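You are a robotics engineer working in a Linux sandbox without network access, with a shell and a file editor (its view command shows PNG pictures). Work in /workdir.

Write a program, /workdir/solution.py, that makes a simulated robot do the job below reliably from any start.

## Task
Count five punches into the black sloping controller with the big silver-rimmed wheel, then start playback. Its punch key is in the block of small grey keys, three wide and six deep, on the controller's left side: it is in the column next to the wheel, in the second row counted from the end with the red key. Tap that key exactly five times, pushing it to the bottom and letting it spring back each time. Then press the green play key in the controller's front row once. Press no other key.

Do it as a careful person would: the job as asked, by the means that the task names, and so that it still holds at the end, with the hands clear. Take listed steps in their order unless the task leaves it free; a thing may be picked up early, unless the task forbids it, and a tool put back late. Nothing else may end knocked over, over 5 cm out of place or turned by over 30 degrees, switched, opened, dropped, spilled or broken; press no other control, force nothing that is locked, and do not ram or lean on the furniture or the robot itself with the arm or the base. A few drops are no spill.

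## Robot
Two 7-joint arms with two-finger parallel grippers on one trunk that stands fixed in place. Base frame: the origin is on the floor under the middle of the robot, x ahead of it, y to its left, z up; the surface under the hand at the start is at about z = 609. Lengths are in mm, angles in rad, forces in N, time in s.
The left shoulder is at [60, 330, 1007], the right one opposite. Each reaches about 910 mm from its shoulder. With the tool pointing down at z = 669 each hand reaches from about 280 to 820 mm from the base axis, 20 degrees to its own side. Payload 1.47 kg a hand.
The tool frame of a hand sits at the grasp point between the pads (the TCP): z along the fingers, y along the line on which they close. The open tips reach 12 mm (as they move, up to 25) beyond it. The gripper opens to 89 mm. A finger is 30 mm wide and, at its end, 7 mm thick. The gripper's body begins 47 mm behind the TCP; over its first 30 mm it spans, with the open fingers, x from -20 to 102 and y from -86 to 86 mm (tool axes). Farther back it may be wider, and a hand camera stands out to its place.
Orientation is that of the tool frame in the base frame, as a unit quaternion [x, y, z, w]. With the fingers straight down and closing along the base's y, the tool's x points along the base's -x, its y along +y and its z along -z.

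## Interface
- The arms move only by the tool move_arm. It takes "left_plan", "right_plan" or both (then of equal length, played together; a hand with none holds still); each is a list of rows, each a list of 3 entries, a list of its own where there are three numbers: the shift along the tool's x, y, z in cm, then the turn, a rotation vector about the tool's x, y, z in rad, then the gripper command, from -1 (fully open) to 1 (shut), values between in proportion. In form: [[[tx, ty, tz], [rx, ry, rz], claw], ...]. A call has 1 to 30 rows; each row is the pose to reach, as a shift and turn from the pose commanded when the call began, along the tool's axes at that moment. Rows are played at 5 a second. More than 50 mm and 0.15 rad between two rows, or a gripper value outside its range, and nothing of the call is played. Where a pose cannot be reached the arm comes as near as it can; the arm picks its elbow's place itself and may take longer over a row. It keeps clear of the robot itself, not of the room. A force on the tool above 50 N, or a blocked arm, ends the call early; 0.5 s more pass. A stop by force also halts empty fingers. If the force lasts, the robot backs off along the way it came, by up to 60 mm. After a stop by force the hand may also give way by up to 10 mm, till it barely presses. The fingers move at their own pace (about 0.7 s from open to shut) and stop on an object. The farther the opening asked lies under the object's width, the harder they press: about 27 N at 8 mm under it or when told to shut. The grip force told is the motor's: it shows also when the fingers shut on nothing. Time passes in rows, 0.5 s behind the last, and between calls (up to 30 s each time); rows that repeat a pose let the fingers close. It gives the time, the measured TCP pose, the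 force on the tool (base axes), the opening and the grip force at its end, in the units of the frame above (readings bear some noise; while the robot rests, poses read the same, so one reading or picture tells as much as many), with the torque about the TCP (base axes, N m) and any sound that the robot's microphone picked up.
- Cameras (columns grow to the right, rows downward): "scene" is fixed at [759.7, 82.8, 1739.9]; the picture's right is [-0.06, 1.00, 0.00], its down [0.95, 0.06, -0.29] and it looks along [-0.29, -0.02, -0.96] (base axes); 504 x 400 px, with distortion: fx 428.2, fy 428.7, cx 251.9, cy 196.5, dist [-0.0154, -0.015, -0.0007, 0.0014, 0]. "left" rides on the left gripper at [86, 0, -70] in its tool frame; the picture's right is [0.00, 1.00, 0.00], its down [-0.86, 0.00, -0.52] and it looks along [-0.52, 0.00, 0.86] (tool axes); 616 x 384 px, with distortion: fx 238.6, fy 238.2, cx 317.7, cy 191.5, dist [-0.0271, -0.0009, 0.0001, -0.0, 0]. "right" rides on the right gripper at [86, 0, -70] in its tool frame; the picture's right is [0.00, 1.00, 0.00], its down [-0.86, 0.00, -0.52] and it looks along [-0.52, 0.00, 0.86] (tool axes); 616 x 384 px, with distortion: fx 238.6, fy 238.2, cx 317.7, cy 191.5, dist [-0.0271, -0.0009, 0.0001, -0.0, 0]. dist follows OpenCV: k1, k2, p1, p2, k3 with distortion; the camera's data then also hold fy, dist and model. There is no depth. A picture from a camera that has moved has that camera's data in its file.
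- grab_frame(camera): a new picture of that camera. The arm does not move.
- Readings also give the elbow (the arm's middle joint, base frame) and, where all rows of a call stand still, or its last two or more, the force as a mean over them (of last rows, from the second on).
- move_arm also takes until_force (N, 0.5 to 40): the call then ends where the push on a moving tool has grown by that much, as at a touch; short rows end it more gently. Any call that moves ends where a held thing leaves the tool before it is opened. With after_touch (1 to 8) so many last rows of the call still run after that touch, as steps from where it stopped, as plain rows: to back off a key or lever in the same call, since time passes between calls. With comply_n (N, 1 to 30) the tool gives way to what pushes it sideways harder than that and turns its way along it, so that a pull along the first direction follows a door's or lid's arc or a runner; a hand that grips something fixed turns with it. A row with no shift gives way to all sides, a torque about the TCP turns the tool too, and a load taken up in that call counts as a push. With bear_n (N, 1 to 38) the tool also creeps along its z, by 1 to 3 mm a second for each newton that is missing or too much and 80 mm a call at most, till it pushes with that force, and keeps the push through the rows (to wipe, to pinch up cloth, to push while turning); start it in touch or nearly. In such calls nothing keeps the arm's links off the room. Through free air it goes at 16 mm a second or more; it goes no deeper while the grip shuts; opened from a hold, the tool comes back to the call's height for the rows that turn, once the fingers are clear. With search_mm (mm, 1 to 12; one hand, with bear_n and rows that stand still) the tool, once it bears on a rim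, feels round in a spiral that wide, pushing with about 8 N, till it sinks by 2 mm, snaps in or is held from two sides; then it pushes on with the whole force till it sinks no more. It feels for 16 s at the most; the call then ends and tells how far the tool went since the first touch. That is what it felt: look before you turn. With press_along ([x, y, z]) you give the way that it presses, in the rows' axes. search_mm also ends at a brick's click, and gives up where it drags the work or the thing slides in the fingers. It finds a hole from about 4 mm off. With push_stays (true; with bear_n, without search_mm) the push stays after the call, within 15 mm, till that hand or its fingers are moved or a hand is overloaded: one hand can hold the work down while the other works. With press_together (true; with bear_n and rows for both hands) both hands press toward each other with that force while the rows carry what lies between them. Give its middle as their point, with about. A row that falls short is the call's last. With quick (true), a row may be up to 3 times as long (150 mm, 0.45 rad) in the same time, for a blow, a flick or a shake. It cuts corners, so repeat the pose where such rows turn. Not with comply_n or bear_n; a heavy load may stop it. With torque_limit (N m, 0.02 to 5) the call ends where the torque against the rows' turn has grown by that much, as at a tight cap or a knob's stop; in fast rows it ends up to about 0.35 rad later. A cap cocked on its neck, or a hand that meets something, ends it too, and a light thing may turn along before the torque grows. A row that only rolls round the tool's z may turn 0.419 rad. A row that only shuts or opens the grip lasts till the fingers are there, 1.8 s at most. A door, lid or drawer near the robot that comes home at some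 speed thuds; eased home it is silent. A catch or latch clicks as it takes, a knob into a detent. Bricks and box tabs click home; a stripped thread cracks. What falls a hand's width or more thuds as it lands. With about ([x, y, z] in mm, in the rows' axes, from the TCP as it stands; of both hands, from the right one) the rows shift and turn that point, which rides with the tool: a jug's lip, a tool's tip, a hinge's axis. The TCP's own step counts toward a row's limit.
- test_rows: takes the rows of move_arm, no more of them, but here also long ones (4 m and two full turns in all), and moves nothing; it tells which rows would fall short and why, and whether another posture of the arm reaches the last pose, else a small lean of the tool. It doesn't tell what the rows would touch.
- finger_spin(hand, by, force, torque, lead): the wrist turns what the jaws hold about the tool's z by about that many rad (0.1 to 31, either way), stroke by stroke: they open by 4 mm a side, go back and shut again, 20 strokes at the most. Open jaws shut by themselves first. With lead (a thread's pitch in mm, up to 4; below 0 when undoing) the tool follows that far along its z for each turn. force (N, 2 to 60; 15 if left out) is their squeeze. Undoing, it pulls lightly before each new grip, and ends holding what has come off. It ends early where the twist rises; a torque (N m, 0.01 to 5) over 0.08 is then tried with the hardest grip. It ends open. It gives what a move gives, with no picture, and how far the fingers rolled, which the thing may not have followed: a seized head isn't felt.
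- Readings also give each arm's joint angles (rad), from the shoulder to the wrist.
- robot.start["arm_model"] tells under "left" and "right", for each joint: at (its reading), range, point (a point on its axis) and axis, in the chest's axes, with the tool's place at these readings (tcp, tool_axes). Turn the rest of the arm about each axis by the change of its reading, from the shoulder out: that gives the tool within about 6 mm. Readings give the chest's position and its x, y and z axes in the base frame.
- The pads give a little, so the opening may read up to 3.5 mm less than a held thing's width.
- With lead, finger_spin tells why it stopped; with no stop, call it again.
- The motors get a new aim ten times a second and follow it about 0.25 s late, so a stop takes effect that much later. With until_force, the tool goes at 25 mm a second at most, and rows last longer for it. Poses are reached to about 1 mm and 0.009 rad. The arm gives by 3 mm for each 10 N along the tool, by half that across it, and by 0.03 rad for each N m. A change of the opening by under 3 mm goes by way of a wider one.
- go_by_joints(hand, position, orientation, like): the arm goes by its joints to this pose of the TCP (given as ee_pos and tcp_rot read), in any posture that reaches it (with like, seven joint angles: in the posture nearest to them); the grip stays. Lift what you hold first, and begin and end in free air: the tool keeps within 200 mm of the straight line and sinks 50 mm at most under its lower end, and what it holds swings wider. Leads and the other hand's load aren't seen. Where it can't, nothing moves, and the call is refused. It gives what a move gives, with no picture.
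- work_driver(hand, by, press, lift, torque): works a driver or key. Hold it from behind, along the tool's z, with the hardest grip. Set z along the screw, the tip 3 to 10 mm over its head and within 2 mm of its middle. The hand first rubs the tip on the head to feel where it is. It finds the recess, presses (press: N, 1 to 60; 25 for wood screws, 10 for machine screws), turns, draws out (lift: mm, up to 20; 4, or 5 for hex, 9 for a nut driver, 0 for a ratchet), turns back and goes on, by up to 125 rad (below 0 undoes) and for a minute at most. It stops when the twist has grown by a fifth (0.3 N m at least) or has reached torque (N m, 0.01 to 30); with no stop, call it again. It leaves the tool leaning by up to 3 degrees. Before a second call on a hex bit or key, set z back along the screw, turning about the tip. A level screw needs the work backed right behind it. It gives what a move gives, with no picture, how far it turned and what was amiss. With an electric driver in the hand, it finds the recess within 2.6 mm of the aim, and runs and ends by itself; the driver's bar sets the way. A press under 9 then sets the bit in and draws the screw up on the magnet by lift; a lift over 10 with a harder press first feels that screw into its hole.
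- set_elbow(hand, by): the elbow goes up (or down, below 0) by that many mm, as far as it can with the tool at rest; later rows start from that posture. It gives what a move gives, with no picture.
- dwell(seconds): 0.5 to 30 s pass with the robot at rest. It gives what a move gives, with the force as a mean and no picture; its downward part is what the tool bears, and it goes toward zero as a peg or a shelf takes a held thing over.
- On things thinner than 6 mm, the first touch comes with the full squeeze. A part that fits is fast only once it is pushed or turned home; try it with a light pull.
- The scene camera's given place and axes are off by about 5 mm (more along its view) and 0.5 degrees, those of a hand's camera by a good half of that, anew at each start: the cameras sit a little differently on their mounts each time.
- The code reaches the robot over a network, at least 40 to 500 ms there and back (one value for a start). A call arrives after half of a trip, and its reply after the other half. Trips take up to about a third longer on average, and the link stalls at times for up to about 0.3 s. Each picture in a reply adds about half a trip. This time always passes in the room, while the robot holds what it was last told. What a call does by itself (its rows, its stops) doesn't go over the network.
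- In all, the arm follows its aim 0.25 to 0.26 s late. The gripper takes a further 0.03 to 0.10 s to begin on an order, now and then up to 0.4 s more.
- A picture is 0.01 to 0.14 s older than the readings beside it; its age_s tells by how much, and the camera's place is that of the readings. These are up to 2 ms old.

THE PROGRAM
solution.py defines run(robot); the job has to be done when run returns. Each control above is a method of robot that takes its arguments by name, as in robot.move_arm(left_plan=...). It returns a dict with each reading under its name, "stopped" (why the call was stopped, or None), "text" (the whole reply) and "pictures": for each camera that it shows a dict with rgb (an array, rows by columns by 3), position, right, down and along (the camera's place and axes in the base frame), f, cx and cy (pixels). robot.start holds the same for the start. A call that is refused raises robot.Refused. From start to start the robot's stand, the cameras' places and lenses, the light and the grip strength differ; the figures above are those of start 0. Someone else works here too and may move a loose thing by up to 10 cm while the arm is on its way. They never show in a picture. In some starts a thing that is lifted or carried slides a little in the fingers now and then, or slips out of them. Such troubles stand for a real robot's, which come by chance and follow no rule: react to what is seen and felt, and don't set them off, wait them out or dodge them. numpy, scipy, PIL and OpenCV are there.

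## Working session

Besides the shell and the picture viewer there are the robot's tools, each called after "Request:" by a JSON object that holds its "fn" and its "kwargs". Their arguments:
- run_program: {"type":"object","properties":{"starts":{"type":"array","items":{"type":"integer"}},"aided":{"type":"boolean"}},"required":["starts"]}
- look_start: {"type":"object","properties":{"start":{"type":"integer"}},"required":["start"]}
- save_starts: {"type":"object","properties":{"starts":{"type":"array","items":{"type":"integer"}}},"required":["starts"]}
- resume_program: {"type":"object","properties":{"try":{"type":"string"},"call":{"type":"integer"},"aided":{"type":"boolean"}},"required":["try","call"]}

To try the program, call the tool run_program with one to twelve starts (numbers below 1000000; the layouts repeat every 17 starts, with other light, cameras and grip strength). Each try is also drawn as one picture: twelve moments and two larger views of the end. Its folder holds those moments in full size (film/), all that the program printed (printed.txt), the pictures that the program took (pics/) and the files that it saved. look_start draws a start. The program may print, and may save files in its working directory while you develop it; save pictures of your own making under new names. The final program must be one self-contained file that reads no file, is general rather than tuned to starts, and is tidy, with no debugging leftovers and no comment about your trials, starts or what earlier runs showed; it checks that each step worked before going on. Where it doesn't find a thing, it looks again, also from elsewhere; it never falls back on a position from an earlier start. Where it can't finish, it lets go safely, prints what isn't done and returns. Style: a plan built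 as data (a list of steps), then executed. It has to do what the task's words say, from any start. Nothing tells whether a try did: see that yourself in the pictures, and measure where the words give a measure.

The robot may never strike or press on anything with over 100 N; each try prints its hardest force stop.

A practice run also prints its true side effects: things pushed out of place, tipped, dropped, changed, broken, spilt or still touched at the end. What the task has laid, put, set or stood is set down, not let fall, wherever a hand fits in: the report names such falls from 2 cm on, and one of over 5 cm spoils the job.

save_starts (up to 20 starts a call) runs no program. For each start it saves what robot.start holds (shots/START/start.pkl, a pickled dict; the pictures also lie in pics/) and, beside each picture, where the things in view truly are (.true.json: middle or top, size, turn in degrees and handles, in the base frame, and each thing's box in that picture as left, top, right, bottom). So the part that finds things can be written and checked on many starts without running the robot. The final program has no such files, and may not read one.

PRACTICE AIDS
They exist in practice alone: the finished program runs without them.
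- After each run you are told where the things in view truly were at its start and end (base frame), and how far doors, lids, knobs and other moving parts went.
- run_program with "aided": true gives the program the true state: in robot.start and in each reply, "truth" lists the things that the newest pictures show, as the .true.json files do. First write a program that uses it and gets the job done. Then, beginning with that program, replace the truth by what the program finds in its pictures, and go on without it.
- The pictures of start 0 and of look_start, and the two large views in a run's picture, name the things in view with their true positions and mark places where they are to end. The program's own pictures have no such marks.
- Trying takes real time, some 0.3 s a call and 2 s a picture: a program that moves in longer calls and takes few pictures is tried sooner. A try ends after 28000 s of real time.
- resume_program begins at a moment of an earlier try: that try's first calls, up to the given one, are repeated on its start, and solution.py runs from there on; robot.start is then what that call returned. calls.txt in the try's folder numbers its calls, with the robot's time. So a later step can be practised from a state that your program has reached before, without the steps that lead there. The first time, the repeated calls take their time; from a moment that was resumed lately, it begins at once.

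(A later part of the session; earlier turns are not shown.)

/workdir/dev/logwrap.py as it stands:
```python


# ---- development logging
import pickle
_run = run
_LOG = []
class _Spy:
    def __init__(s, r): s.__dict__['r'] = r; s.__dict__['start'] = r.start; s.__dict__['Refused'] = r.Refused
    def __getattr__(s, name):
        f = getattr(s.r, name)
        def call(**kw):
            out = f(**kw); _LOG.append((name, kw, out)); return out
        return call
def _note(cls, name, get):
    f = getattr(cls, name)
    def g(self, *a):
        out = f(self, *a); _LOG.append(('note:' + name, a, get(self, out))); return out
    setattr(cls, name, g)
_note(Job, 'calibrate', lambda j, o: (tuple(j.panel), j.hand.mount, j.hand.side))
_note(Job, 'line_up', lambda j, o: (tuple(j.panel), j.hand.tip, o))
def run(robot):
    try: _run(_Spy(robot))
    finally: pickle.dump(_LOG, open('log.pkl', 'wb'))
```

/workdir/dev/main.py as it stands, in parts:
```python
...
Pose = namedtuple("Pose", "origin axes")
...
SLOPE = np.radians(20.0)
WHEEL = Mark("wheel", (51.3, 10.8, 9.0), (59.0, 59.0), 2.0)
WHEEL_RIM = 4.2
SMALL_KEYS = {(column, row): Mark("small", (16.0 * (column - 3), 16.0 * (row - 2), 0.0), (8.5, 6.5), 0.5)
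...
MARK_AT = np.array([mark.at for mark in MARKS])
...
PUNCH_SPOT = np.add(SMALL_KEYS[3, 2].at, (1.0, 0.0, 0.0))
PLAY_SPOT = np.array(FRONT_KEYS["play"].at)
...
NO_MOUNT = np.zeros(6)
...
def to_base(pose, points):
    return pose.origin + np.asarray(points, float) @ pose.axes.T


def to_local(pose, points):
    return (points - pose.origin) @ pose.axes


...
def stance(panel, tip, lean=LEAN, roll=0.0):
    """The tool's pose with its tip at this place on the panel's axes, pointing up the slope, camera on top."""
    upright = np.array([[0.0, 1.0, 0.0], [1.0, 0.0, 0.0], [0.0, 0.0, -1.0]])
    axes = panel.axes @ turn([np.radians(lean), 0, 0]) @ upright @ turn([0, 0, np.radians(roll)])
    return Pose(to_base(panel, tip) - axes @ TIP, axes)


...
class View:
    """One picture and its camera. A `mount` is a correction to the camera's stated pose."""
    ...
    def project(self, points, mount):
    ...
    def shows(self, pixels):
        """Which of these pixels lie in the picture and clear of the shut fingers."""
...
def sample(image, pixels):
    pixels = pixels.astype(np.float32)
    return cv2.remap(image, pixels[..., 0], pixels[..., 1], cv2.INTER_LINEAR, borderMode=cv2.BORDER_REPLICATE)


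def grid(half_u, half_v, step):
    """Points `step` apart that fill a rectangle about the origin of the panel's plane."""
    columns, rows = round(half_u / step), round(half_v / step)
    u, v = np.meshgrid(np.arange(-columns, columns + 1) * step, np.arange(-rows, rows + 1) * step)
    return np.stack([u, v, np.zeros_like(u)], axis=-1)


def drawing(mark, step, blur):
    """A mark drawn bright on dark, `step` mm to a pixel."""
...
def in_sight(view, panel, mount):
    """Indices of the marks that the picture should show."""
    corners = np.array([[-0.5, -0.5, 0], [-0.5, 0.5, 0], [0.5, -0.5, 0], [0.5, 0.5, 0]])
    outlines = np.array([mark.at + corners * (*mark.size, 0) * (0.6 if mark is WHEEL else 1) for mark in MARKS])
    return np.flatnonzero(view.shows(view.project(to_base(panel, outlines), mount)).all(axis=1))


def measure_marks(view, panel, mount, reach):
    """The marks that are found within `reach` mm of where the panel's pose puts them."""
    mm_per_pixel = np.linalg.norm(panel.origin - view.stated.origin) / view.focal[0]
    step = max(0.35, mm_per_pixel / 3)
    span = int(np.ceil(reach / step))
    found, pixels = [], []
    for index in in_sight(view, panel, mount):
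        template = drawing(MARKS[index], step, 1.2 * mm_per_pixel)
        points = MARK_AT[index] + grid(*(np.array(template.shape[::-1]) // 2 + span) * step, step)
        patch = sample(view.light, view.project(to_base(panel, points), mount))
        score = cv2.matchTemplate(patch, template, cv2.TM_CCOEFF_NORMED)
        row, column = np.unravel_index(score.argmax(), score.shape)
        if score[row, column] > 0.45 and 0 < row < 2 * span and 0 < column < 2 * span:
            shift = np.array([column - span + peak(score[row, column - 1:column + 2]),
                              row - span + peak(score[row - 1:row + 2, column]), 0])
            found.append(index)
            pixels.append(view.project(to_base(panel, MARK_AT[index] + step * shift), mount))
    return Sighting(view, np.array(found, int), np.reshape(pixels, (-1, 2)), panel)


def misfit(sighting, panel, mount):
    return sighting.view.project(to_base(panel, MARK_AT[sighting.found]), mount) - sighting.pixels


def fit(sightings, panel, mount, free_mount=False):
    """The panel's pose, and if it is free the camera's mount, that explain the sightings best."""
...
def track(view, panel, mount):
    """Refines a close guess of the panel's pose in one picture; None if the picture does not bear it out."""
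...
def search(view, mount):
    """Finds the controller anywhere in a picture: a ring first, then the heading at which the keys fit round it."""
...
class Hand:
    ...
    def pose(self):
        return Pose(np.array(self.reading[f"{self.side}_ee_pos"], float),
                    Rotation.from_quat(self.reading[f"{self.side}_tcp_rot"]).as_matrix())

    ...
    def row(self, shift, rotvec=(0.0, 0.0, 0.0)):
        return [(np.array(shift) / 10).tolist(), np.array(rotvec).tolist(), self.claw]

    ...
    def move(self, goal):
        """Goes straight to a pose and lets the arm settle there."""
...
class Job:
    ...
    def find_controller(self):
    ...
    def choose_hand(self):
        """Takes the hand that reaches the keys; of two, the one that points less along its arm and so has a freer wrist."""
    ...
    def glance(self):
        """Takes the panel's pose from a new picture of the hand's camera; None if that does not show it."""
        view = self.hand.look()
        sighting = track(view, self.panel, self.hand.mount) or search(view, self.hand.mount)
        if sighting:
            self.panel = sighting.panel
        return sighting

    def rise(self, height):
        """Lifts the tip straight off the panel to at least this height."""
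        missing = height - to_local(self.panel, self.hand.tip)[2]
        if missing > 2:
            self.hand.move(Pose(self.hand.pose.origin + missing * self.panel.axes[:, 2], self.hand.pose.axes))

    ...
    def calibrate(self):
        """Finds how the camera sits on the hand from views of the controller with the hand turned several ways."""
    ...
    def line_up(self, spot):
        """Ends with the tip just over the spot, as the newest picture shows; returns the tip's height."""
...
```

```bash
cd /workdir; cat > dev/dbg.py <<'EOF'
import sys; sys.path.insert(0,'dev')
import pickle
from main import *
np.set_printoptions(precision=2,suppress=True,linewidth=200)
log=pickle.load(open(sys.argv[1]+'/log.pkl','rb'))
cal=[l for l in log if l[0]=='note:calibrate'][0][2]; p=Pose(*cal[0]); mount=cal[1]
pics=[l[2]['pictures'][cal[2]] for l in log if l[0]=='grab_frame']
ims=[]
for i in map(int,sys.argv[2:]):
    v=View(pics[i],True)
    s=measure_marks(v,p,mount,3.5); t=track(v,p,mount)
    print(i,t is not None,'wheel in sight',0 in in_sight(v,p,mount),len(in_sight(v,p,mount)),len(s.found),np.median(np.linalg.norm(misfit(s,p,mount),axis=1)))
    im=np.clip((v.rgb[:,:,::-1]/255.)**0.6*255,0,255).astype(np.uint8).copy()
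    yy,xx=np.mgrid[:384,:616]; m=v.shows(np.stack([xx,yy],-1).astype(float)); im[~m,0]+=40
    for q in s.pixels: cv2.circle(im,tuple(q.round().astype(int)),1,(0,0,255),-1)
    ims.append(im[:340,120:520])
cv2.imwrite('pics/z.png',np.vstack([np.hstack(ims[:3]),np.hstack(ims[3:])]) if len(ims)==6 else np.hstack(ims))
EOF
python3 dev/dbg.py runs/007_start3 0 1 2 3 4 5
```

```text
0 True wheel in sight True 34 34 0.14441722812842
1 True wheel in sight True 33 33 0.3643780911910138
2 True wheel in sight True 32 32 0.21842661374774713
3 True wheel in sight True 26 26 0.3064724257585577
4 True wheel in sight True 32 32 0.16405688123713508
5 False wheel in sight True 22 22 0.4991070369518287
```

View /workdir/pics/z.png

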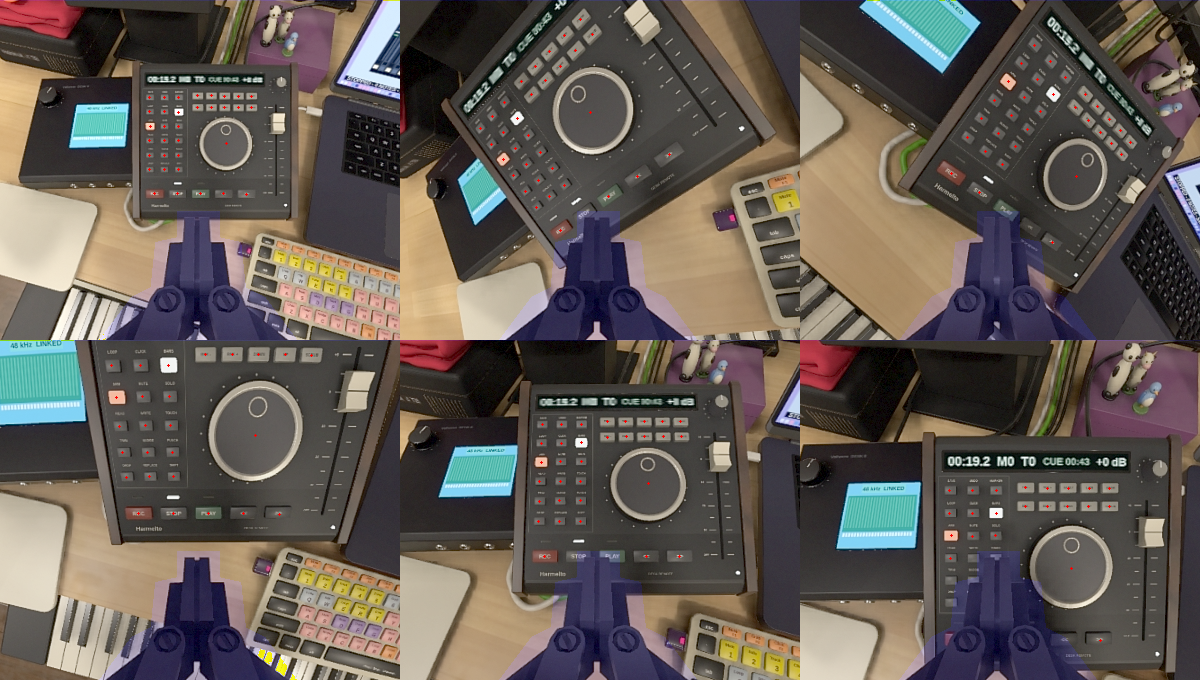

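```bash
cd /workdir; cat > /tmp/t.py <<'EOF'
import sys; sys.path.insert(0,'dev')
import pickle
from main import *
log=pickle.load(open('runs/007_start3/log.pkl','rb'))
cal=[l for l in log if l[0]=='note:calibrate'][0][2]; p=Pose(*cal[0]); mount=cal[1]
pics=[l[2]['pictures'][cal[2]] for l in log if l[0]=='grab_frame']
v=View(pics[5],True)
for reach in (5.5,3.5,2.5):
    s=measure_marks(v,p,mount,reach); print(0 in in_sight(v,p,mount),0 in s.found,len(s.found))
    q,_=fit([s],p,mount); print(to_local(p,q.origin).round(2),np.degrees(Rotation.from_matrix(p.axes.T@q.axes).as_rotvec()).round(2),np.linalg.norm(misfit(s,q,mount),axis=1).round(1)); p=q
EOF
python3 /tmp/t.py
```

```text
True True 22
[0.13 0.16 0.72] [-0.09  0.23  0.05] [0.1 0.1 0.8 0.6 0.5 0.3 0.1 0.2 0.2 0.5 0.4 1.1 0.1 0.2 0.3 0.2 0.1 0.1
 0.  0.1 0.2 0.1]
True False 21
[ 0.13 -0.04  0.87] [-0.51  0.4   0.07] [0.2 0.9 0.5 0.4 0.2 0.1 0.2 0.3 0.4 0.3 0.4 0.  0.1 0.1 0.2 0.1 0.1 0.
 0.  0.1 0.1]
True False 21
[ 0.   -0.    0.04] [-0.03 -0.    0.  ] [0.2 0.9 0.5 0.4 0.2 0.1 0.2 0.3 0.4 0.3 0.4 0.  0.1 0.1 0.2 0.1 0.1 0.
 0.  0.1 0.1]
```

```bash
cd /workdir; cat >> /tmp/t.py <<'EOF'
view=v
for reach in (5.5,3.5,2.5):
    mm_per_pixel = np.linalg.norm(p.origin - view.stated.origin) / view.focal[0]
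    step = max(0.35, mm_per_pixel / 3); span = int(np.ceil(reach / step))
    template = drawing(WHEEL, step, 1.2 * mm_per_pixel)
    points = MARK_AT[0] + grid(*(np.array(template.shape[::-1]) // 2 + span) * step, step)
    patch = sample(view.light, view.project(to_base(p, points), mount))
    score = cv2.matchTemplate(patch, template, cv2.TM_CCOEFF_NORMED)
    print(span,score.shape,score.max(),np.unravel_index(score.argmax(), score.shape))
cv2.imwrite('pics/z.png',cv2.resize(patch*16,None,fx=2,fy=2))
EOF
python3 /tmp/t.py | tail -3
```

```text
16 (33, 33) 0.40898407 (np.int64(16), np.int64(15))
10 (21, 21) 0.40898407 (np.int64(10), np.int64(9))
8 (17, 17) 0.40898407 (np.int64(8), np.int64(7))[ WARN:0@1.411] global loadsave.cpp:1063 imwrite_ Unsupported depth image for selected encoder is fallbacked to CV_8U.
```

View /workdir/pics/z.png

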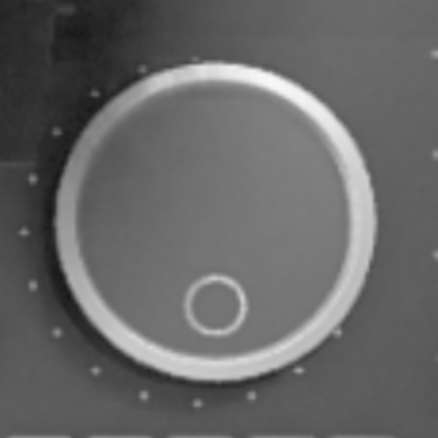

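```bash
cd /workdir; sed -i 's/(59.0, 59.0), 2.0)/(56.0, 56.0), 2.0)/; s/^WHEEL_RIM = 4.2/WHEEL_RIM = 3.6/; s/if score\[row, column\] > 0.45 and/if score[row, column] > 0.4 and/' dev/main.py
cat > dev/test3.py <<'EOF'
import sys,glob,json; sys.path.insert(0,'dev')
import pickle
from main import *
np.set_printoptions(precision=2,suppress=True,linewidth=200)
def wscore(view,p,mount):
    mm_per_pixel = np.linalg.norm(p.origin - view.stated.origin) / view.focal[0]
    step = max(0.35, mm_per_pixel / 3); span = 5
    template = drawing(WHEEL, step, 1.2 * mm_per_pixel)
    points = MARK_AT[0] + grid(*(np.array(template.shape[::-1]) // 2 + span) * step, step)
    return cv2.matchTemplate(sample(view.light, view.project(to_base(p, points), mount)), template, cv2.TM_CCOEFF_NORMED).max()
for s in range(6):
    log=pickle.load(open(f'runs/006_start{s}/log.pkl','rb')); o=[]
    for r,g in log:
        v=View(g['pictures']['right'],True); x=search(v,NO_MOUNT)
        o.append(wscore(v,x.panel,NO_MOUNT) if x else -1)
    print(s,np.array(o))
for s in range(17):
    d=pickle.load(open(f'shots/{s}/start.pkl','rb'))
    play=[t for t in json.load(open(f'shots/{s}/pics/000_scene.true.json'))['things'] if t['name']=='play key'][0]
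    out=[]
    for c in ('scene','left','right'):
        v=View(d['pictures'][c]); r=search(v,NO_MOUNT)
        out.append('-' if r is None else f"{len(r.found)}/{np.linalg.norm(to_base(r.panel,PLAY_SPOT)-play['centre']):.0f}mm/{wscore(v,r.panel,NO_MOUNT):.2f}")
    print(s,*out,end=' | ' if s%2==0 else '\n')
EOF
python3 dev/test3.py; cat dev/main.py dev/logwrap.py > solution.py
```

```text
0 [0.91 0.91 0.87 0.9  0.89 0.9  0.74 0.86]
1 [0.91 0.9  0.88 0.89 0.88 0.89 0.75 0.86]
2 [0.91 0.91 0.87 0.89 0.88 0.9  0.75 0.86]
3 [0.91 0.91 0.88 0.9  0.89 0.9  0.75 0.86]
4 [0.91 0.9  0.88 0.9  0.88 0.9  0.7  0.84]
5 [0.91 0.9  0.88 0.89 0.88 0.89 0.76 0.85]
0 33/9mm/0.82 - - | 1 34/9mm/0.91 34/4mm/0.82 -
2 26/7mm/0.85 - 34/4mm/0.81 | 3 34/7mm/0.89 34/1mm/0.79 34/4mm/0.82
4 34/10mm/0.92 - 32/10mm/0.81 | 5 34/18mm/0.87 33/2mm/0.84 -
6 34/9mm/0.92 34/3mm/0.84 34/2mm/0.77 | 7 34/6mm/0.80 33/3mm/0.83 33/1mm/0.82
8 31/15mm/0.89 - 26/4mm/0.78 | 9 34/14mm/0.91 34/5mm/0.83 34/1mm/0.81
10 30/4mm/0.86 33/5mm/0.82 34/7mm/0.76 | 11 27/8mm/0.88 32/3mm/0.68 25/7mm/0.81
12 28/9mm/0.87 - 28/7mm/0.79 | 13 33/2mm/0.84 - 27/4mm/0.80
14 34/10mm/0.83 - - | 15 34/6mm/0.88 34/4mm/0.81 26/3mm/0.82
16 34/6mm/0.86 32/1mm/0.66 23/4mm/0.76 | 
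```

Request:
{"fn": "run_program", "kwargs": {"starts": [2], "aided": true}}

```text
start 2: the program ran to its end; ended at 92 s after 57 calls; force stops 0; side effects: none; picture: runs/008_start2/film.png
truly, at the start (base frame, mm): punch key middle [763.0, -24.0, 861.0], slid to -0.0 (shut 0.0, open 2.0); play key middle [731.0, -59.0, 847.0], slid to -0.0 (shut 0.0, open 2.0); trackpad middle [635.0, 149.0, 784.0], turned -87.0 degrees; c two piano key middle [488.0, 103.0, 670.0], turned to -0.0 degrees (shut 0.0, open 3.0); c sharp two piano key middle [523.0, 91.0, 678.0], turned to -0.0 degrees (shut 0.0, open 3.0); synth power switch middle [613.0, 160.0, 702.0], turned to 14.0 degrees (shut -14.0, open 14.0); d two piano key middle [487.0, 78.0, 670.0], turned to -0.0 degrees (shut 0.0, open 3.0); d sharp two piano key middle [523.0, 64.0, 678.0], turned to -0.0 degrees (shut 0.0, open 3.0); e two piano key middle [488.0, 52.0, 670.0], turned to -0.0 degrees (shut 0.0, open 3.0); record key middle [717.0, -10.0, 847.0], slid to -0.0 (shut 0.0, open 2.0); f two piano key middle [487.0, 33.0, 670.0], turned to -0.0 degrees (shut 0.0, open 3.0); drop key middle [740.0, 2.0, 856.0], slid to -0.0 (shut 0.0, open 2.0); f sharp two piano key middle [523.0, 22.0, 678.0], turned to -0.0 degrees (shut 0.0, open 3.0); pitch wheel middle [616.0, 101.0, 685.0], turned to 0.0 degrees (shut -35.0, open 35.0); trim key middle [755.0, 6.0, 861.0], slid to -0.0 (shut 0.0, open 2.0); g two piano key middle [486.0, 8.0, 670.0], turned to -0.0 degrees (shut 0.0, open 3.0)
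truly, at the end (base frame, mm): punch key middle [758.0, -3.0, 861.0], slid to -0.0 (shut 0.0, open 2.0); play key middle [722.0, -33.0, 847.0], slid to -0.0 (shut 0.0, open 2.0); stop key middle [718.0, -8.0, 847.0], slid to -0.0 (shut 0.0, open 2.0); rewind key middle [727.0, -58.0, 847.0], slid to -0.0 (shut 0.0, open 2.0); record key middle [714.0, 17.0, 847.0], slid to -0.0 (shut 0.0, open 2.0); controller shift key middle [743.0, -5.0, 856.0], slid to -0.0 (shut 0.0, open 2.0); replace key middle [741.0, 10.0, 856.0], slid to -0.0 (shut 0.0, open 2.0); forward key middle [731.0, -84.0, 847.0], slid to -0.0 (shut 0.0, open 2.0); drop key middle [738.0, 26.0, 856.0], slid to -0.0 (shut 0.0, open 2.0); nudge key middle [755.0, 13.0, 861.0], slid to -0.0 (shut 0.0, open 2.0); jog wheel middle [775.0, -52.0, 870.0], turned to 0.1 degrees (shut 0.0, open 360.0); trim key middle [753.0, 29.0, 861.0], slid to -0.0 (shut 0.0, open 2.0); touch key middle [773.0, 0.0, 867.0], slid to -0.0 (shut 0.0, open 2.0); write key middle [770.0, 16.0, 867.0], slid to -0.0 (shut 0.0, open 2.0); read key middle [768.0, 31.0, 867.0], slid to -0.0 (shut 0.0, open 2.0); solo key middle [788.0, 2.0, 872.0], slid to -0.0 (shut 0.0, open 2.0)
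truly, parts that move: punch key slides from 0 (shut) to 2 (open) mm: -0 at the start, -0 to -0 on the way, -0 at the end; play key slides from 0 (shut) to 2 (open) mm: -0 at the start, -0 to -0 on the way, -0 at the end; c two piano key turns from 0 (shut) to 3 (open) degrees: -0 at the start, -0 to -0 on the way, -0 at the end; c sharp two piano key turns from 0 (shut) to 3 (open) degrees: -0 at the start, -0 to -0 on the way, -0 at the end; synth power switch turns from -14 (shut) to 14 (open) degrees: 14 at the start, 14 to 14 on the way, 14 at the end; d two piano key turns from 0 (shut) to 3 (open) degrees: -0 at the start, -0 to -0 on the way, -0 at the end; d sharp two piano key turns from 0 (shut) to 3 (open) degrees: -0 at the start, -0 to -0 on the way, -0 at the end; e two piano key turns from 0 (shut) to 3 (open) degrees: -0 at the start, -0 to -0 on the way, -0 at the end
Done: 5 punches counted and playback started.
```

```bash
cd /workdir; python3 dev/report.py -v 'runs/008*' | cut -c1-330
```

```text
== runs/008_start2 Done: 5 punches counted and playback started. calls 57 pics 22
   move_arm right 3.0 [0.991, -0.766, -0.56, 2.077, -0.382, 1.735, -2.641] None []
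   move_arm left 4.6 [1.222, -0.394, -0.703, 2.114, -0.258, 1.342, -2.524] None []
   go_by_joints left 9.0 [1.564, 1.133, -1.342, 1.415, 0.51, 0.742, 0.813] None []
   move_arm left 10.4 [1.566, 1.127, -1.339, 1.422, 0.515, 0.735, 0.812] None []
   move_arm left 13.7 [1.391, 1.105, -1.112, 1.346, 0.403, 0.679, 0.187] None []
   move_arm left 18.3 [1.478, 1.243, -1.314, 1.4, 0.747, 0.735, 1.365] None []
   move_arm left 21.5 [1.141, 1.08, -1.037, 1.014, 0.621, 1.096, 0.675] None []
   move_arm left 24.5 [1.559, 1.326, -1.316, 1.501, 0.574, 0.511, 0.89] None []
  cal left [762.3 -24.3 862.5] [-2.3 -0.7  0.7] [-0.   0.2  0.2]
   move_arm left 27.1 [1.279, 1.227, -1.201, 1.255, 0.571, 0.623, 0.754] None []
   move_arm left 28.9 [1.26, 1.285, -1.19, 1.244, 0.614, 0.59, 0.756] None []
   move_arm left 30.9 [1.253, 1.278, -1.185, 1.243, 0.614, 0.583, 0.74] None []
  tap [0.7 0.7 7.1] -> [0.6 1.7 9.9] 36.0 None click ['a touch in row 15; it went on from row 21', 'heard: click']
   move_arm left 37.4 [1.258, 1.288, -1.194, 1.243, 0.602, 0.585, 0.763] None []
  tap [ 0.6 -0.2  6.2] -> [-0.3 -0.9  9.8] 42.2 None click, click, click ['a touch in row 13; it went on from row 21', 'heard: click, click, click']
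   move_arm left 43.6 [1.248, 1.279, -1.183, 1.23, 0.597, 0.593, 0.761] None []
   move_arm left 45.5 [1.251, 1.288, -1.192, 1.225, 0.595, 0.595, 0.78] None []
   move_arm left 47.5 [1.25, 1.292, -1.197, 1.211, 0.586, 0.623, 0.791] None []
  tap [ 0.4 -0.2  7.2] -> [-0.2 -0.8 10.2] 52.0 None click, click, click, click ['a touch in row 11; it went on from row 21', 'heard: click, click, click, click']
   move_arm left 53.4 [1.244, 1.281, -1.185, 1.215, 0.585, 0.609, 0.782] None []
   move_arm left 55.3 [1.283, 1.23, -1.206, 1.253, 0.567, 0.632, 0.768] None []
   move_arm left 56.6 [1.297, 1.199, -1.178, 1.321, 0.581, 0.562, 0.7] None []
   move_arm left 58.6 [1.264, 1.241, -1.148, 1.299, 0.59, 0.529, 0.714] None []
   move_arm left 60.4 [1.26, 1.246, -1.154, 1.29, 0.586, 0.539, 0.726] None []
  tap [1.2 0.2 6.5] -> [1.1 1.6 9.1] 65.3 None click ['a touch in row 13; it went on from row 21', 'heard: click']
   move_arm left 66.6 [1.262, 1.239, -1.15, 1.295, 0.579, 0.538, 0.728] None []
   move_arm left 68.5 [1.265, 1.225, -1.136, 1.325, 0.583, 0.503, 0.691] None []
  tap [ 1.6 -0.2  7. ] -> [ 2.3 -0.6  9.2] 74.0 None click, click, click ['a touch in row 16; it went on from row 21', 'heard: click, click, click']
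   move_arm left 75.3 [1.306, 1.169, -1.155, 1.37, 0.562, 0.518, 0.677] None []
   move_arm left 76.9 [1.405, 1.19, -1.18, 1.403, 0.546, 0.543, 0.757] None []
   move_arm left 80.0 [1.429, 1.1, -1.129, 1.553, 0.572, 0.401, 0.623] None []
   move_arm left 82.0 [1.388, 1.143, -1.091, 1.525, 0.583, 0.372, 0.635] None []
  tap [ 23.4 -43.1   8.6] -> [ 25.1 -40.2   7.3] 87.1 None click, click ['a touch in row 13; it went on from row 21', 'heard: click, click']
   move_arm left 88.4 [1.415, 1.101, -1.122, 1.529, 0.553, 0.414, 0.637] None []
   move_arm left 90.4 [1.684, 0.929, -1.312, 1.731, 0.475, 0.503, 0.635] None []
   move_arm left 91.8 [1.665, 0.934, -1.3, 1.71, 0.473, 0.504, 0.63] None []
```

```bash
cd /workdir; cat > dev/trace.py <<'EOF'
import sys; sys.path.insert(0,'dev')
import pickle
from main import *
np.set_printoptions(precision=1,suppress=True,linewidth=200)
log=pickle.load(open(sys.argv[1]+'/log.pkl','rb'))
cal=[l for l in log if l[0]=='note:calibrate'][0][2]; p0=p=Pose(*cal[0]); mount=cal[1]; side=cal[2]
on=False
for name,kw,out in log:
    if name=='note:calibrate': on=True
    if not on: continue
    if name=='grab_frame':
        v=View(out['pictures'][side],True); s=track(v,p,mount) or search(v,mount)
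        if s: p=s.panel; print('   pic',len(s.found),to_local(p0,p.origin),np.degrees(Rotation.from_matrix(p0.axes.T@p.axes).as_rotvec()))
    if name=='move_arm' and 'until_force' in kw: print('TAP',out.get('heard'),out[side+'_wrist_force'],[l for l in out['text'].split('\n') if 'touch' in l])
EOF
python3 dev/trace.py runs/008_start2
```

```text
   pic 22 [0.  0.3 0.1] [-0.2 -0.4  0. ]
   pic 22 [0.1 0.5 0.3] [ 0. -0.  0.]
   pic 21 [-0.   0.3 -0. ] [ 0.1 -0.1  0. ]
TAP click [1.0, -0.3, -0.4] ['a touch in row 15; it went on from row 21']
   pic 23 [0.  0.4 0. ] [-0.  -0.1  0. ]
TAP click, click, click [0.5, -0.2, 0.1] ['a touch in row 13; it went on from row 21']
   pic 21 [ 2.2 -0.4  0.1] [0.1 0.1 0.8]
   pic 22 [ 2.2 -0.4  0.2] [0.1 0.2 0.8]
   pic 21 [ 2.2 -0.5  0.2] [-0.   0.   0.8]
TAP click, click, click, click [-0.1, -0.2, -0.3] ['a touch in row 11; it went on from row 21']
   pic 25 [-5.1  0.1  0.4] [-0.2 -0.5 -1.4]
   pic 22 [-4.9  0.2  0. ] [-0.3 -0.9 -1.4]
   pic 22 [-5.2  0.1  0.1] [-0.  -0.5 -1.4]
   pic 23 [-5.2 -0.   0.2] [-0.  -0.6 -1.4]
TAP click [-0.1, -0.4, -0.4] ['a touch in row 13; it went on from row 21']
   pic 25 [-8.7  0.1  0.3] [-0.1 -0.8 -2.4]
   pic 23 [-8.8  0.1 -0.1] [-0.1 -1.  -2.4]
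TAP click, click, click [-0.3, -0.6, -0.1] ['a touch in row 16; it went on from row 21']
   pic 31 [-22.2   1.    0.3] [-0.5 -2.3 -6.1]
   pic 30 [-22.6   1.    0.1] [-0.5 -2.4 -6.1]
   pic 30 [-22.2   0.9   0.3] [-0.5 -2.3 -6.1]
TAP click, click [0.4, 0.8, -0.4] ['a touch in row 13; it went on from row 21']
   pic 34 [-22.4   0.8  -0.3] [-0.2 -2.5 -6.1]
```

View /workdir/runs/008_start2/film.png

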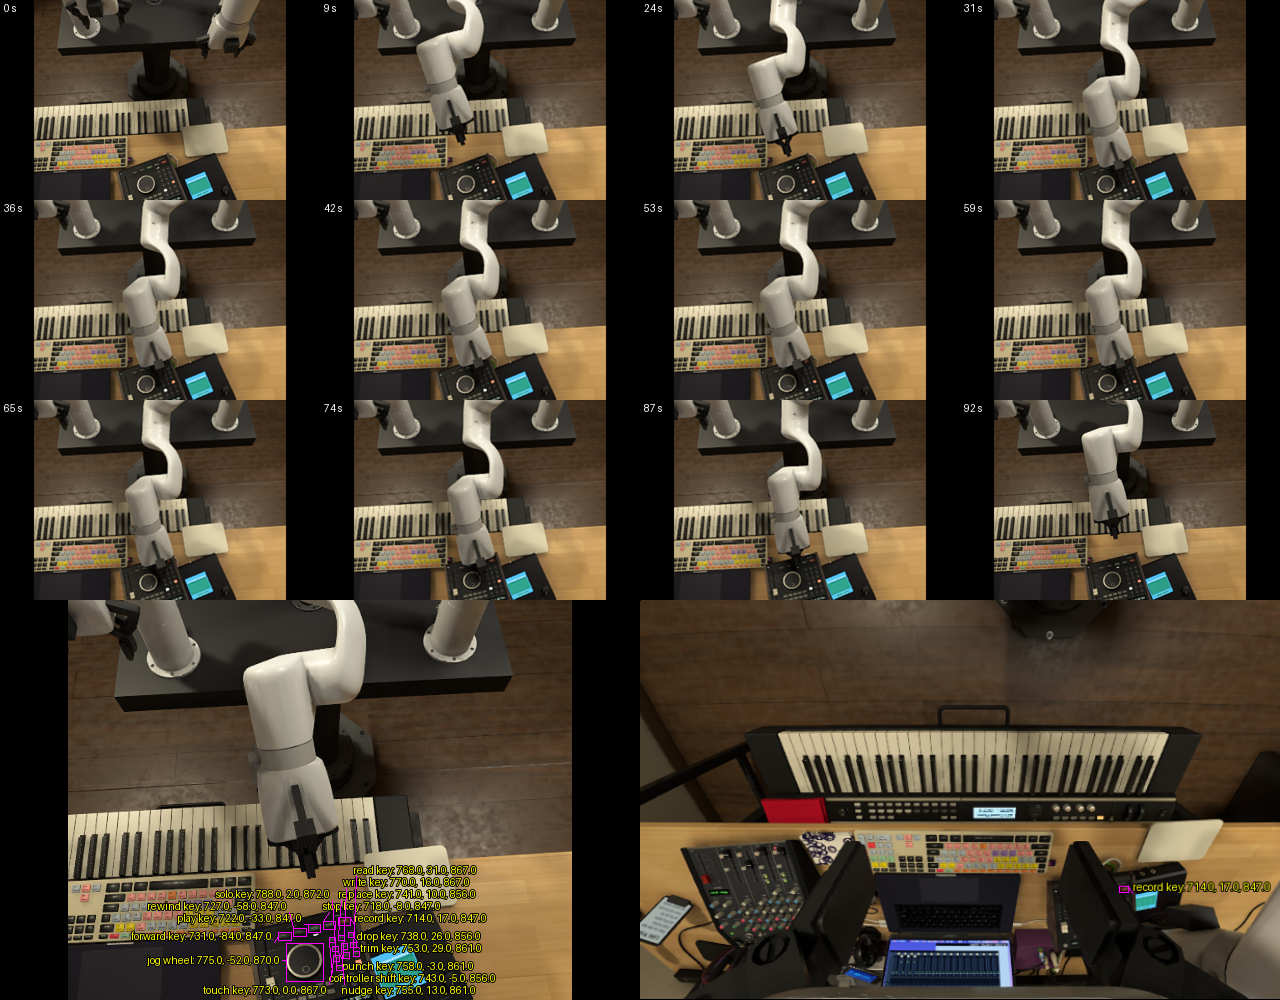

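```bash
cd /workdir; cat dev/main.py > solution.py; cat >> solution.py <<'EOF'

def run(robot):
    np.set_printoptions(precision=1,suppress=True,linewidth=200)
    job=Job(robot); job.find_controller(); job.choose_hand(); job.calibrate(); h=job.hand
    out=open('exp.txt','w')
    def state(tag,p0,look=True):
        r=h.reading; f=np.array(r.get(h.side+'_mean force',r[h.side+'_wrist_force']))@p0.axes
        s=''
        if look:
            job.glance(); s=f"panel {to_local(p0,job.panel.origin)} {np.degrees(Rotation.from_matrix(p0.axes.T@job.panel.axes).as_rotvec())}"
        keys={q['name']:q['now'] for q in r.get('truth',[]) if abs(q.get('now',0))>0.01 and 'key' in q['name']}
        print(tag,'tip',to_local(p0,h.tip),'F',f,r.get('heard'),keys,s,(r['stopped'] or '')[:50],file=out,flush=True)
    for spot in (PUNCH_SPOT,PLAY_SPOT):
        height=job.line_up(spot); p0=job.panel; d=-p0.axes[:,2]@h.pose.axes
        h.play([h.row(d*(height-1.5))]*4); state('start',p0)
        for i in range(9):
            h.play([h.row(d*0.8)]*4); state(f'static {i}',p0)
        h.play([h.row(-d*12)]*4); state('back',p0)
        for k in range(4):
            height=job.line_up(spot); p0=job.panel; d=-p0.axes[:,2]@h.pose.axes
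            depths=np.arange(height-3.5,height+8.5,0.6)
            h.play([h.row(d*x) for x in depths],until_force=3.5); state('A stop',p0)
            h.play([h.row(-d*9)]*3); state('A back',p0)
EOF
```

```text
(no output)
```

Request:
{"fn": "run_program", "kwargs": {"starts": [2], "aided": true}}

```text
start 2: the program ran to its end; ended at 147 s after 122 calls; force stops 0; side effects: none; picture: runs/009_start2/film.png
truly, at the start (base frame, mm): punch key middle [763.0, -24.0, 861.0], slid to -0.0 (shut 0.0, open 2.0); play key middle [731.0, -59.0, 847.0], slid to -0.0 (shut 0.0, open 2.0); trackpad middle [635.0, 149.0, 784.0], turned -87.0 degrees; c two piano key middle [488.0, 103.0, 670.0], turned to -0.0 degrees (shut 0.0, open 3.0); c sharp two piano key middle [523.0, 91.0, 678.0], turned to -0.0 degrees (shut 0.0, open 3.0); synth power switch middle [613.0, 160.0, 702.0], turned to 14.0 degrees (shut -14.0, open 14.0); d two piano key middle [487.0, 78.0, 670.0], turned to -0.0 degrees (shut 0.0, open 3.0); d sharp two piano key middle [523.0, 64.0, 678.0], turned to -0.0 degrees (shut 0.0, open 3.0); e two piano key middle [488.0, 52.0, 670.0], turned to -0.0 degrees (shut 0.0, open 3.0); record key middle [717.0, -10.0, 847.0], slid to -0.0 (shut 0.0, open 2.0); f two piano key middle [487.0, 33.0, 670.0], turned to -0.0 degrees (shut 0.0, open 3.0); drop key middle [740.0, 2.0, 856.0], slid to -0.0 (shut 0.0, open 2.0); f sharp two piano key middle [523.0, 22.0, 678.0], turned to -0.0 degrees (shut 0.0, open 3.0); pitch wheel middle [616.0, 101.0, 685.0], turned to 0.0 degrees (shut -35.0, open 35.0); trim key middle [755.0, 6.0, 861.0], slid to -0.0 (shut 0.0, open 2.0); g two piano key middle [486.0, 8.0, 670.0], turned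 to -0.0 degrees (shut 0.0, open 3.0)
truly, at the end (base frame, mm): punch key middle [760.0, -8.0, 861.0], slid to -0.0 (shut 0.0, open 2.0); stop key middle [720.0, -15.0, 847.0], slid to -0.0 (shut 0.0, open 2.0); rewind key middle [730.0, -65.0, 847.0], slid to -0.0 (shut 0.0, open 2.0); controller shift key middle [745.0, -11.0, 856.0], slid to -0.0 (shut 0.0, open 2.0); replace key middle [742.0, 4.0, 856.0], slid to -0.0 (shut 0.0, open 2.0); record key middle [715.0, 10.0, 847.0], slid to -0.0 (shut 0.0, open 2.0); forward key middle [735.0, -90.0, 847.0], slid to -0.0 (shut 0.0, open 2.0); jog wheel middle [779.0, -57.0, 870.0], turned to -0.0 degrees (shut 0.0, open 360.0); nudge key middle [757.0, 7.0, 861.0], slid to -0.0 (shut 0.0, open 2.0); drop key middle [739.0, 20.0, 856.0], slid to -0.0 (shut 0.0, open 2.0); touch key middle [775.0, -5.0, 867.0], slid to -0.0 (shut 0.0, open 2.0); trim key middle [754.0, 23.0, 861.0], slid to -0.0 (shut 0.0, open 2.0); write key middle [772.0, 10.0, 867.0], slid to -0.0 (shut 0.0, open 2.0); solo key middle [789.0, -2.0, 872.0], slid to -0.0 (shut 0.0, open 2.0); read key middle [768.0, 26.0, 867.0], slid to -0.0 (shut 0.0, open 2.0); controller mute key middle [786.0, 13.0, 872.0], slid to -0.0 (shut 0.0, open 2.0)
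truly, parts that move: punch key slides from 0 (shut) to 2 (open) mm: -0 at the start, -0 to 1.5 on the way, -0 at the end; play key slides from 0 (shut) to 2 (open) mm: -0 at the start, -0 to 1.5 on the way, -0 at the end; c two piano key turns from 0 (shut) to 3 (open) degrees: -0 at the start, -0 to -0 on the way, -0 at the end; c sharp two piano key turns from 0 (shut) to 3 (open) degrees: -0 at the start, -0 to -0 on the way, -0 at the end; synth power switch turns from -14 (shut) to 14 (open) degrees: 14 at the start, 14 to 14 on the way, 14 at the end; d two piano key turns from 0 (shut) to 3 (open) degrees: -0 at the start, -0 to -0 on the way, -0 at the end; d sharp two piano key turns from 0 (shut) to 3 (open) degrees: -0 at the start, -0 to -0 on the way, -0 at the end; e two piano key turns from 0 (shut) to 3 (open) degrees: -0 at the start, -0 to -0 on the way, -0 at the end
```

```bash
cd /workdir; cat runs/009*/exp.txt
```

```text
start tip [0.8 1.3 0.9] F [-0.  -0.1 -0.1] None {} panel [-0.  -0.2  0. ] [-0.  -0.1 -0. ] 
static 0 tip [1.  0.8 0.1] F [0.  0.7 0.7] None {'punch key': 0.7} panel [ 0.2 -0.2  0.1] [ 0. -0. -0.] 
static 1 tip [ 1.   0.7 -0.6] F [0.3 0.5 1. ] click {'punch key': 1.3} panel [-0.1 -0.   0.3] [-0.  0. -0.] 
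static 2 tip [ 0.3  1.7 -1.1] F [ 0.2 -0.1  1.4] None {'punch key': 1.5} panel [ 0.  -0.1  0.1] [ 0.  -0.1 -0. ] 
static 3 tip [ 0.3  1.7 -1.1] F [-0.   1.1  3.6] None {'punch key': 1.5} panel [ 0.1 -0.2  0. ] [ 0.  -0.1 -0. ] 
static 4 tip [ 0.3  1.7 -1.1] F [-0.4  0.8  3.6] None {'punch key': 1.5} panel [ 0.1 -0.1  0. ] [ 0.  -0.1 -0. ] 
static 5 tip [ 0.3  1.6 -1.2] F [-1.  -0.9  5.7] None {'punch key': 1.5} panel [ 0.1 -0.1 -0. ] [ 0.  -0.1 -0. ] 
static 6 tip [ 0.3  1.7 -1.3] F [-0.7 -0.8  5.8] None {'punch key': 1.5} panel [ 0.1 -0.1 -0. ] [ 0.  -0.1 -0. ] 
static 7 tip [ 0.3  1.8 -1.3] F [-1.5 -1.   6.6] None {'punch key': 1.5} panel [ 0.1 -0.  -0. ] [ 0.  -0.1 -0. ] 
static 8 tip [ 0.3  1.8 -1.2] F [-0.3  0.8  6.8] None {'punch key': 1.5} panel [-0.1  0.2 -0. ] [ 0. -0. -0.] 
back tip [-0.6  2.6  8.1] F [-0.1 -0.4  0. ] click {} panel [ 2.7 -1.4  0.1] [0.1 0.3 1.2] 
A stop tip [ 2.5 -1.3 -1.6] F [ 0.6 -0.4  1.4] click, click, click, click {'punch key': 1.5} panel [-4.8  0.7  0.4] [-0.2 -0.3 -1.6] stopped in row 13 (left hand): the force on the to
A back tip [ 2.7 -2.1  7.5] F [-0.2  0.   0.4] None {} panel [-4.8  0.8  0.6] [-0.3 -0.3 -1.6] 
A stop tip [ 1.2 -2.4 -1.5] F [ 0.6 -1.4  1. ] click {'punch key': 1.3} panel [-0.4 -0.1 -0.2] [ 0.1 -0.1 -0. ] stopped in row 14 (left hand): the force on the to
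A back tip [ 1.  -0.1  8. ] F [ 0.   0.2 -0. ] None {} panel [-1.4  0.  -0.3] [-0.1 -0.2 -0.4] 
A stop tip [ 1.3 -0.6 -1.1] F [-0.2  1.5  1.9] click {'punch key': 1.3} panel [ 0.  -0.1 -0.1] [ 0.1 -0.  -0. ] stopped in row 12 (left hand): the force on the to
A back tip [ 1.2 -0.7  7.8] F [0.  0.2 0.4] None {} panel [-3.3 -0.2  0.3] [-0.1 -0.4 -1. ] 
A stop tip [ 1.2  1.9 -2.9] F [-0.4  0.3 -0. ] click, click, click, click {} panel [-9.9  1.2 -0.2] [ 0.4 -0.5 -2.8] stopped in row 13 (left hand): the force on the to
A back tip [1.3 1.5 6.1] F [0.2 0.1 0.2] None {} panel [-9.9  1.2 -0.2] [ 0.4 -0.5 -2.8] 
start tip [ 23.9 -43.2   0.7] F [-0.2  0.  -0.1] None {} panel [ 0.  -0.1  0.2] [-0.1  0.  -0. ] 
static 0 tip [ 24.2 -43.6  -0.4] F [ 0.3  0.  -0. ] None {} panel [ 0.1 -0.2  0.1] [-0.   0.1  0. ] 
static 1 tip [ 24.  -43.8  -1.1] F [0.1 0.4 0.6] None {'play key': 0.6} panel [-0.2  0.   0.3] [0.  0.1 0. ] 
static 2 tip [ 23.8 -44.2  -1.8] F [-0.   0.4  1.2] click {'play key': 1.5} panel [-0.1 -0.1 -0. ] [0.  0.1 0. ] 
static 3 tip [ 23.8 -44.2  -1.9] F [-0.1  1.2  2.2] None {'play key': 1.5} panel [-0.1 -0.2  0.1] [0.  0.1 0. ] 
static 4 tip [ 23.8 -44.2  -1.9] F [-0.3  1.   3.5] None {'play key': 1.5} panel [-0.1 -0.2  0. ] [0.  0.1 0. ] 
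static 5 tip [ 23.8 -44.1  -2.1] F [-2.2 -0.9  5.8] None {'play key': 1.5} panel [-0.  -0.2 -0. ] [0.1 0.1 0. ] 
static 6 tip [ 23.9 -44.2  -2.1] F [-1.8 -0.9  5.6] None {'play key': 1.5} panel [-0.  -0.1 -0.1] [0.1 0.1 0. ] 
static 7 tip [ 23.9 -44.   -2.2] F [-2.3 -1.3  7.2] None {'play key': 1.5} panel [-0.  -0.  -0.1] [0.1 0.1 0.1] 
static 8 tip [ 24.  -44.   -2.2] F [-2.9 -1.5  8. ] None {'play key': 1.5} panel [ 0.1 -0.  -0.1] [0.1 0.1 0.1] 
back tip [ 23.9 -43.8   5. ] F [ 0.  -0.4 -0.1] None {} panel [0.4 0.1 0.1] [-0.   0.1  0.1] 
A stop tip [ 24.8 -44.2  -1.9] F [-0.   0.1  0.8] click {'play key': 1.4} panel [0.1 0.2 0.1] [0.  0.1 0. ] stopped in row 15 (left hand): the force on the to
A back tip [ 24.3 -44.    5.5] F [-0.1  0.3  0.4] None {} panel [-0.1 -0.1  0.4] [ 0.1  0.  -0. ] 
A stop tip [ 24.9 -42.2  -2. ] F [-0.2 -0.5  1.6] click {'play key': 1.4} panel [-0.1 -0.1  0.3] [ 0. -0.  0.] stopped in row 16 (left hand): the force on the to
A back tip [ 23.9 -43.7   6.2] F [-0.  -0.1  0.5] None {} panel [-0.  -0.2 -0.1] [0.1 0.  0. ] 
A stop tip [ 24.3 -42.2  -1.8] F [0.  0.6 1.1] click {'play key': 1.2} panel [0.1 0.  0.1] [-0.  0.  0.] stopped in row 15 (left hand): the force on the to
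A back tip [ 24.4 -43.3   6.1] F [-0.3  0.1  0.1] None {} panel [-0.1  0.2  0.2] [-0.  0. -0.] 
A stop tip [ 25.5 -43.   -2.2] F [0.1 0.3 1.3] click, click {'play key': 1.4} panel [ 0.   0.4 -0.2] [-0. -0.  0.] stopped in row 18 (left hand): the force on the to
A back tip [ 24.5 -43.1   6.4] F [-0.1  0.2  0. ] None {} panel [ 0.1  0.1 -0.1] [-0. -0.  0.] 
```

```bash
cd /workdir; cat dev/main.py > solution.py; cat >> solution.py <<'EOF'

def run(robot):
    global TIP
    np.set_printoptions(precision=1,suppress=True,linewidth=200)
    job=Job(robot); job.find_controller(); job.choose_hand(); job.calibrate(); h=job.hand
    out=open('exp.txt','w')
    def state(tag,p0,look=True):
        r=h.reading; f=np.array(r.get(h.side+'_mean force',r[h.side+'_wrist_force']))@p0.axes
        s=''
        if look:
            g=job.glance(); s=f"panel {to_local(p0,job.panel.origin)} {len(g.found) if g else None}"
        keys={q['name']:q['now'] for q in r.get('truth',[]) if abs(q.get('now',0))>0.01 and 'key' in q['name']}
        print(tag,'tip',to_local(p0,h.tip),'F',f,r.get('heard'),keys,s,(r['stopped'] or '')[:50],file=out,flush=True)
    for roll,tip in ((-40.,(-15,-7,25.)),(0.,(-15,0,25.))):
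        job.rise(35)
        TIP=np.array(tip); stance.__defaults__=(30.,roll)
        spot=np.zeros(3)
        h.move(stance(job.panel,spot+(0,0,35)))
        if roll:
            height=job.line_up(spot); p0=job.panel; d=-p0.axes[:,2]@h.pose.axes
            h.play([h.row(d*(height-2.5))]*4); state('start',p0,False)
            for i in range(9):
                h.play([h.row(d*0.8)]*4); state(f'static {i}',p0,False)
            h.play([h.row(-d*12)]*4); state('back',p0)
        for k in range(12):
            height=job.line_up(spot); p0=job.panel; d=-p0.axes[:,2]@h.pose.axes
            pre=to_local(p0,h.tip)
            h.play([h.row(d*(height-x)) for x in (3,1.5,0,-1.5,-3,-4.5,-4.5,0,7,7)]); state(f'roll {roll} {pre}',p0)
EOF
```

```text
(no output)
```

Request:
{"fn": "run_program", "kwargs": {"starts": [2], "aided": true}}

```text
start 2: the program crashed; ended at 116 s after 64 calls; force stops 0; side effects: none; picture: runs/010_start2/film.png
truly, at the start (base frame, mm): punch key middle [763.0, -24.0, 861.0], slid to -0.0 (shut 0.0, open 2.0); play key middle [731.0, -59.0, 847.0], slid to -0.0 (shut 0.0, open 2.0); trackpad middle [635.0, 149.0, 784.0], turned -87.0 degrees; c two piano key middle [488.0, 103.0, 670.0], turned to -0.0 degrees (shut 0.0, open 3.0); c sharp two piano key middle [523.0, 91.0, 678.0], turned to -0.0 degrees (shut 0.0, open 3.0); synth power switch middle [613.0, 160.0, 702.0], turned to 14.0 degrees (shut -14.0, open 14.0); d two piano key middle [487.0, 78.0, 670.0], turned to -0.0 degrees (shut 0.0, open 3.0); d sharp two piano key middle [523.0, 64.0, 678.0], turned to -0.0 degrees (shut 0.0, open 3.0); e two piano key middle [488.0, 52.0, 670.0], turned to -0.0 degrees (shut 0.0, open 3.0); record key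 middle [717.0, -10.0, 847.0], slid to -0.0 (shut 0.0, open 2.0); f two piano key middle [487.0, 33.0, 670.0], turned to -0.0 degrees (shut 0.0, open 3.0); drop key middle [740.0, 2.0, 856.0], slid to -0.0 (shut 0.0, open 2.0); f sharp two piano key middle [523.0, 22.0, 678.0], turned to -0.0 degrees (shut 0.0, open 3.0); pitch wheel middle [616.0, 101.0, 685.0], turned to 0.0 degrees (shut -35.0, open 35.0); trim key middle [755.0, 6.0, 861.0], slid to -0.0 (shut 0.0, open 2.0); g two piano key middle [486.0, 8.0, 670.0], turned to -0.0 degrees (shut 0.0, open 3.0)
truly, at the end (base frame, mm): punch key middle [763.0, -24.0, 861.0], slid to -0.0 (shut 0.0, open 2.0); play key middle [731.0, -59.0, 847.0], slid to -0.0 (shut 0.0, open 2.0); stop key middle [724.0, -34.0, 847.0], slid to -0.0 (shut 0.0, open 2.0); rewind key middle [738.0, -83.0, 847.0], slid to -0.0 (shut 0.0, open 2.0); record key middle [717.0, -10.0, 847.0], slid to -0.0 (shut 0.0, open 2.0); controller shift key middle [749.0, -29.0, 856.0], slid to -0.0 (shut 0.0, open 2.0); forward key middle [745.0, -108.0, 847.0], slid to -0.0 (shut 0.0, open 2.0); replace key middle [745.0, -13.0, 856.0], slid to -0.0 (shut 0.0, open 2.0); jog wheel middle [786.0, -71.0, 870.0], turned to -0.0 degrees (shut 0.0, open 360.0); drop key middle [740.0, 2.0, 856.0], slid to -0.0 (shut 0.0, open 2.0); nudge key middle [759.0, -9.0, 861.0], slid to -0.0 (shut 0.0, open 2.0); trim key middle [755.0, 6.0, 861.0], slid to -0.0 (shut 0.0, open 2.0); touch key middle [778.0, -20.0, 867.0], slid to -0.0 (shut 0.0, open 2.0); write key middle [774.0, -5.0, 867.0], slid to -0.0 (shut 0.0, open 2.0); read key middle [769.0, 11.0, 867.0], slid to -0.0 (shut 0.0, open 2.0); solo key middle [793.0, -16.0, 872.0], slid to -0.0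 (shut 0.0, open 2.0)
truly, parts that move: punch key slides from 0 (shut) to 2 (open) mm: -0 at the start, -0 to -0 on the way, -0 at the end; play key slides from 0 (shut) to 2 (open) mm: -0 at the start, -0 to -0 on the way, -0 at the end; c two piano key turns from 0 (shut) to 3 (open) degrees: -0 at the start, -0 to -0 on the way, -0 at the end; c sharp two piano key turns from 0 (shut) to 3 (open) degrees: -0 at the start, -0 to -0 on the way, -0 at the end; synth power switch turns from -14 (shut) to 14 (open) degrees: 14 at the start, 14 to 14 on the way, 14 at the end; d two piano key turns from 0 (shut) to 3 (open) degrees: -0 at the start, -0 to -0 on the way, -0 at the end; d sharp two piano key turns from 0 (shut) to 3 (open) degrees: -0 at the start, -0 to -0 on the way, -0 at the end; e two piano key turns from 0 (shut) to 3 (open) degrees: -0 at the start, -0 to -0 on the way, -0 at the end
Traceback (most recent call last):
  File "solution.py", line 548, in run
    height=job.line_up(spot); p0=job.panel; d=-p0.axes[:,2]@h.pose.axes
  File "solution.py", line 478, in line_up
    raise Failure("the fingertips could not be lined up with the key")
<run_path>.Failure: the fingertips could not be lined up with the key
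```

```bash
cd /workdir; cat runs/010*/exp.txt
```

```text
(no output)
```

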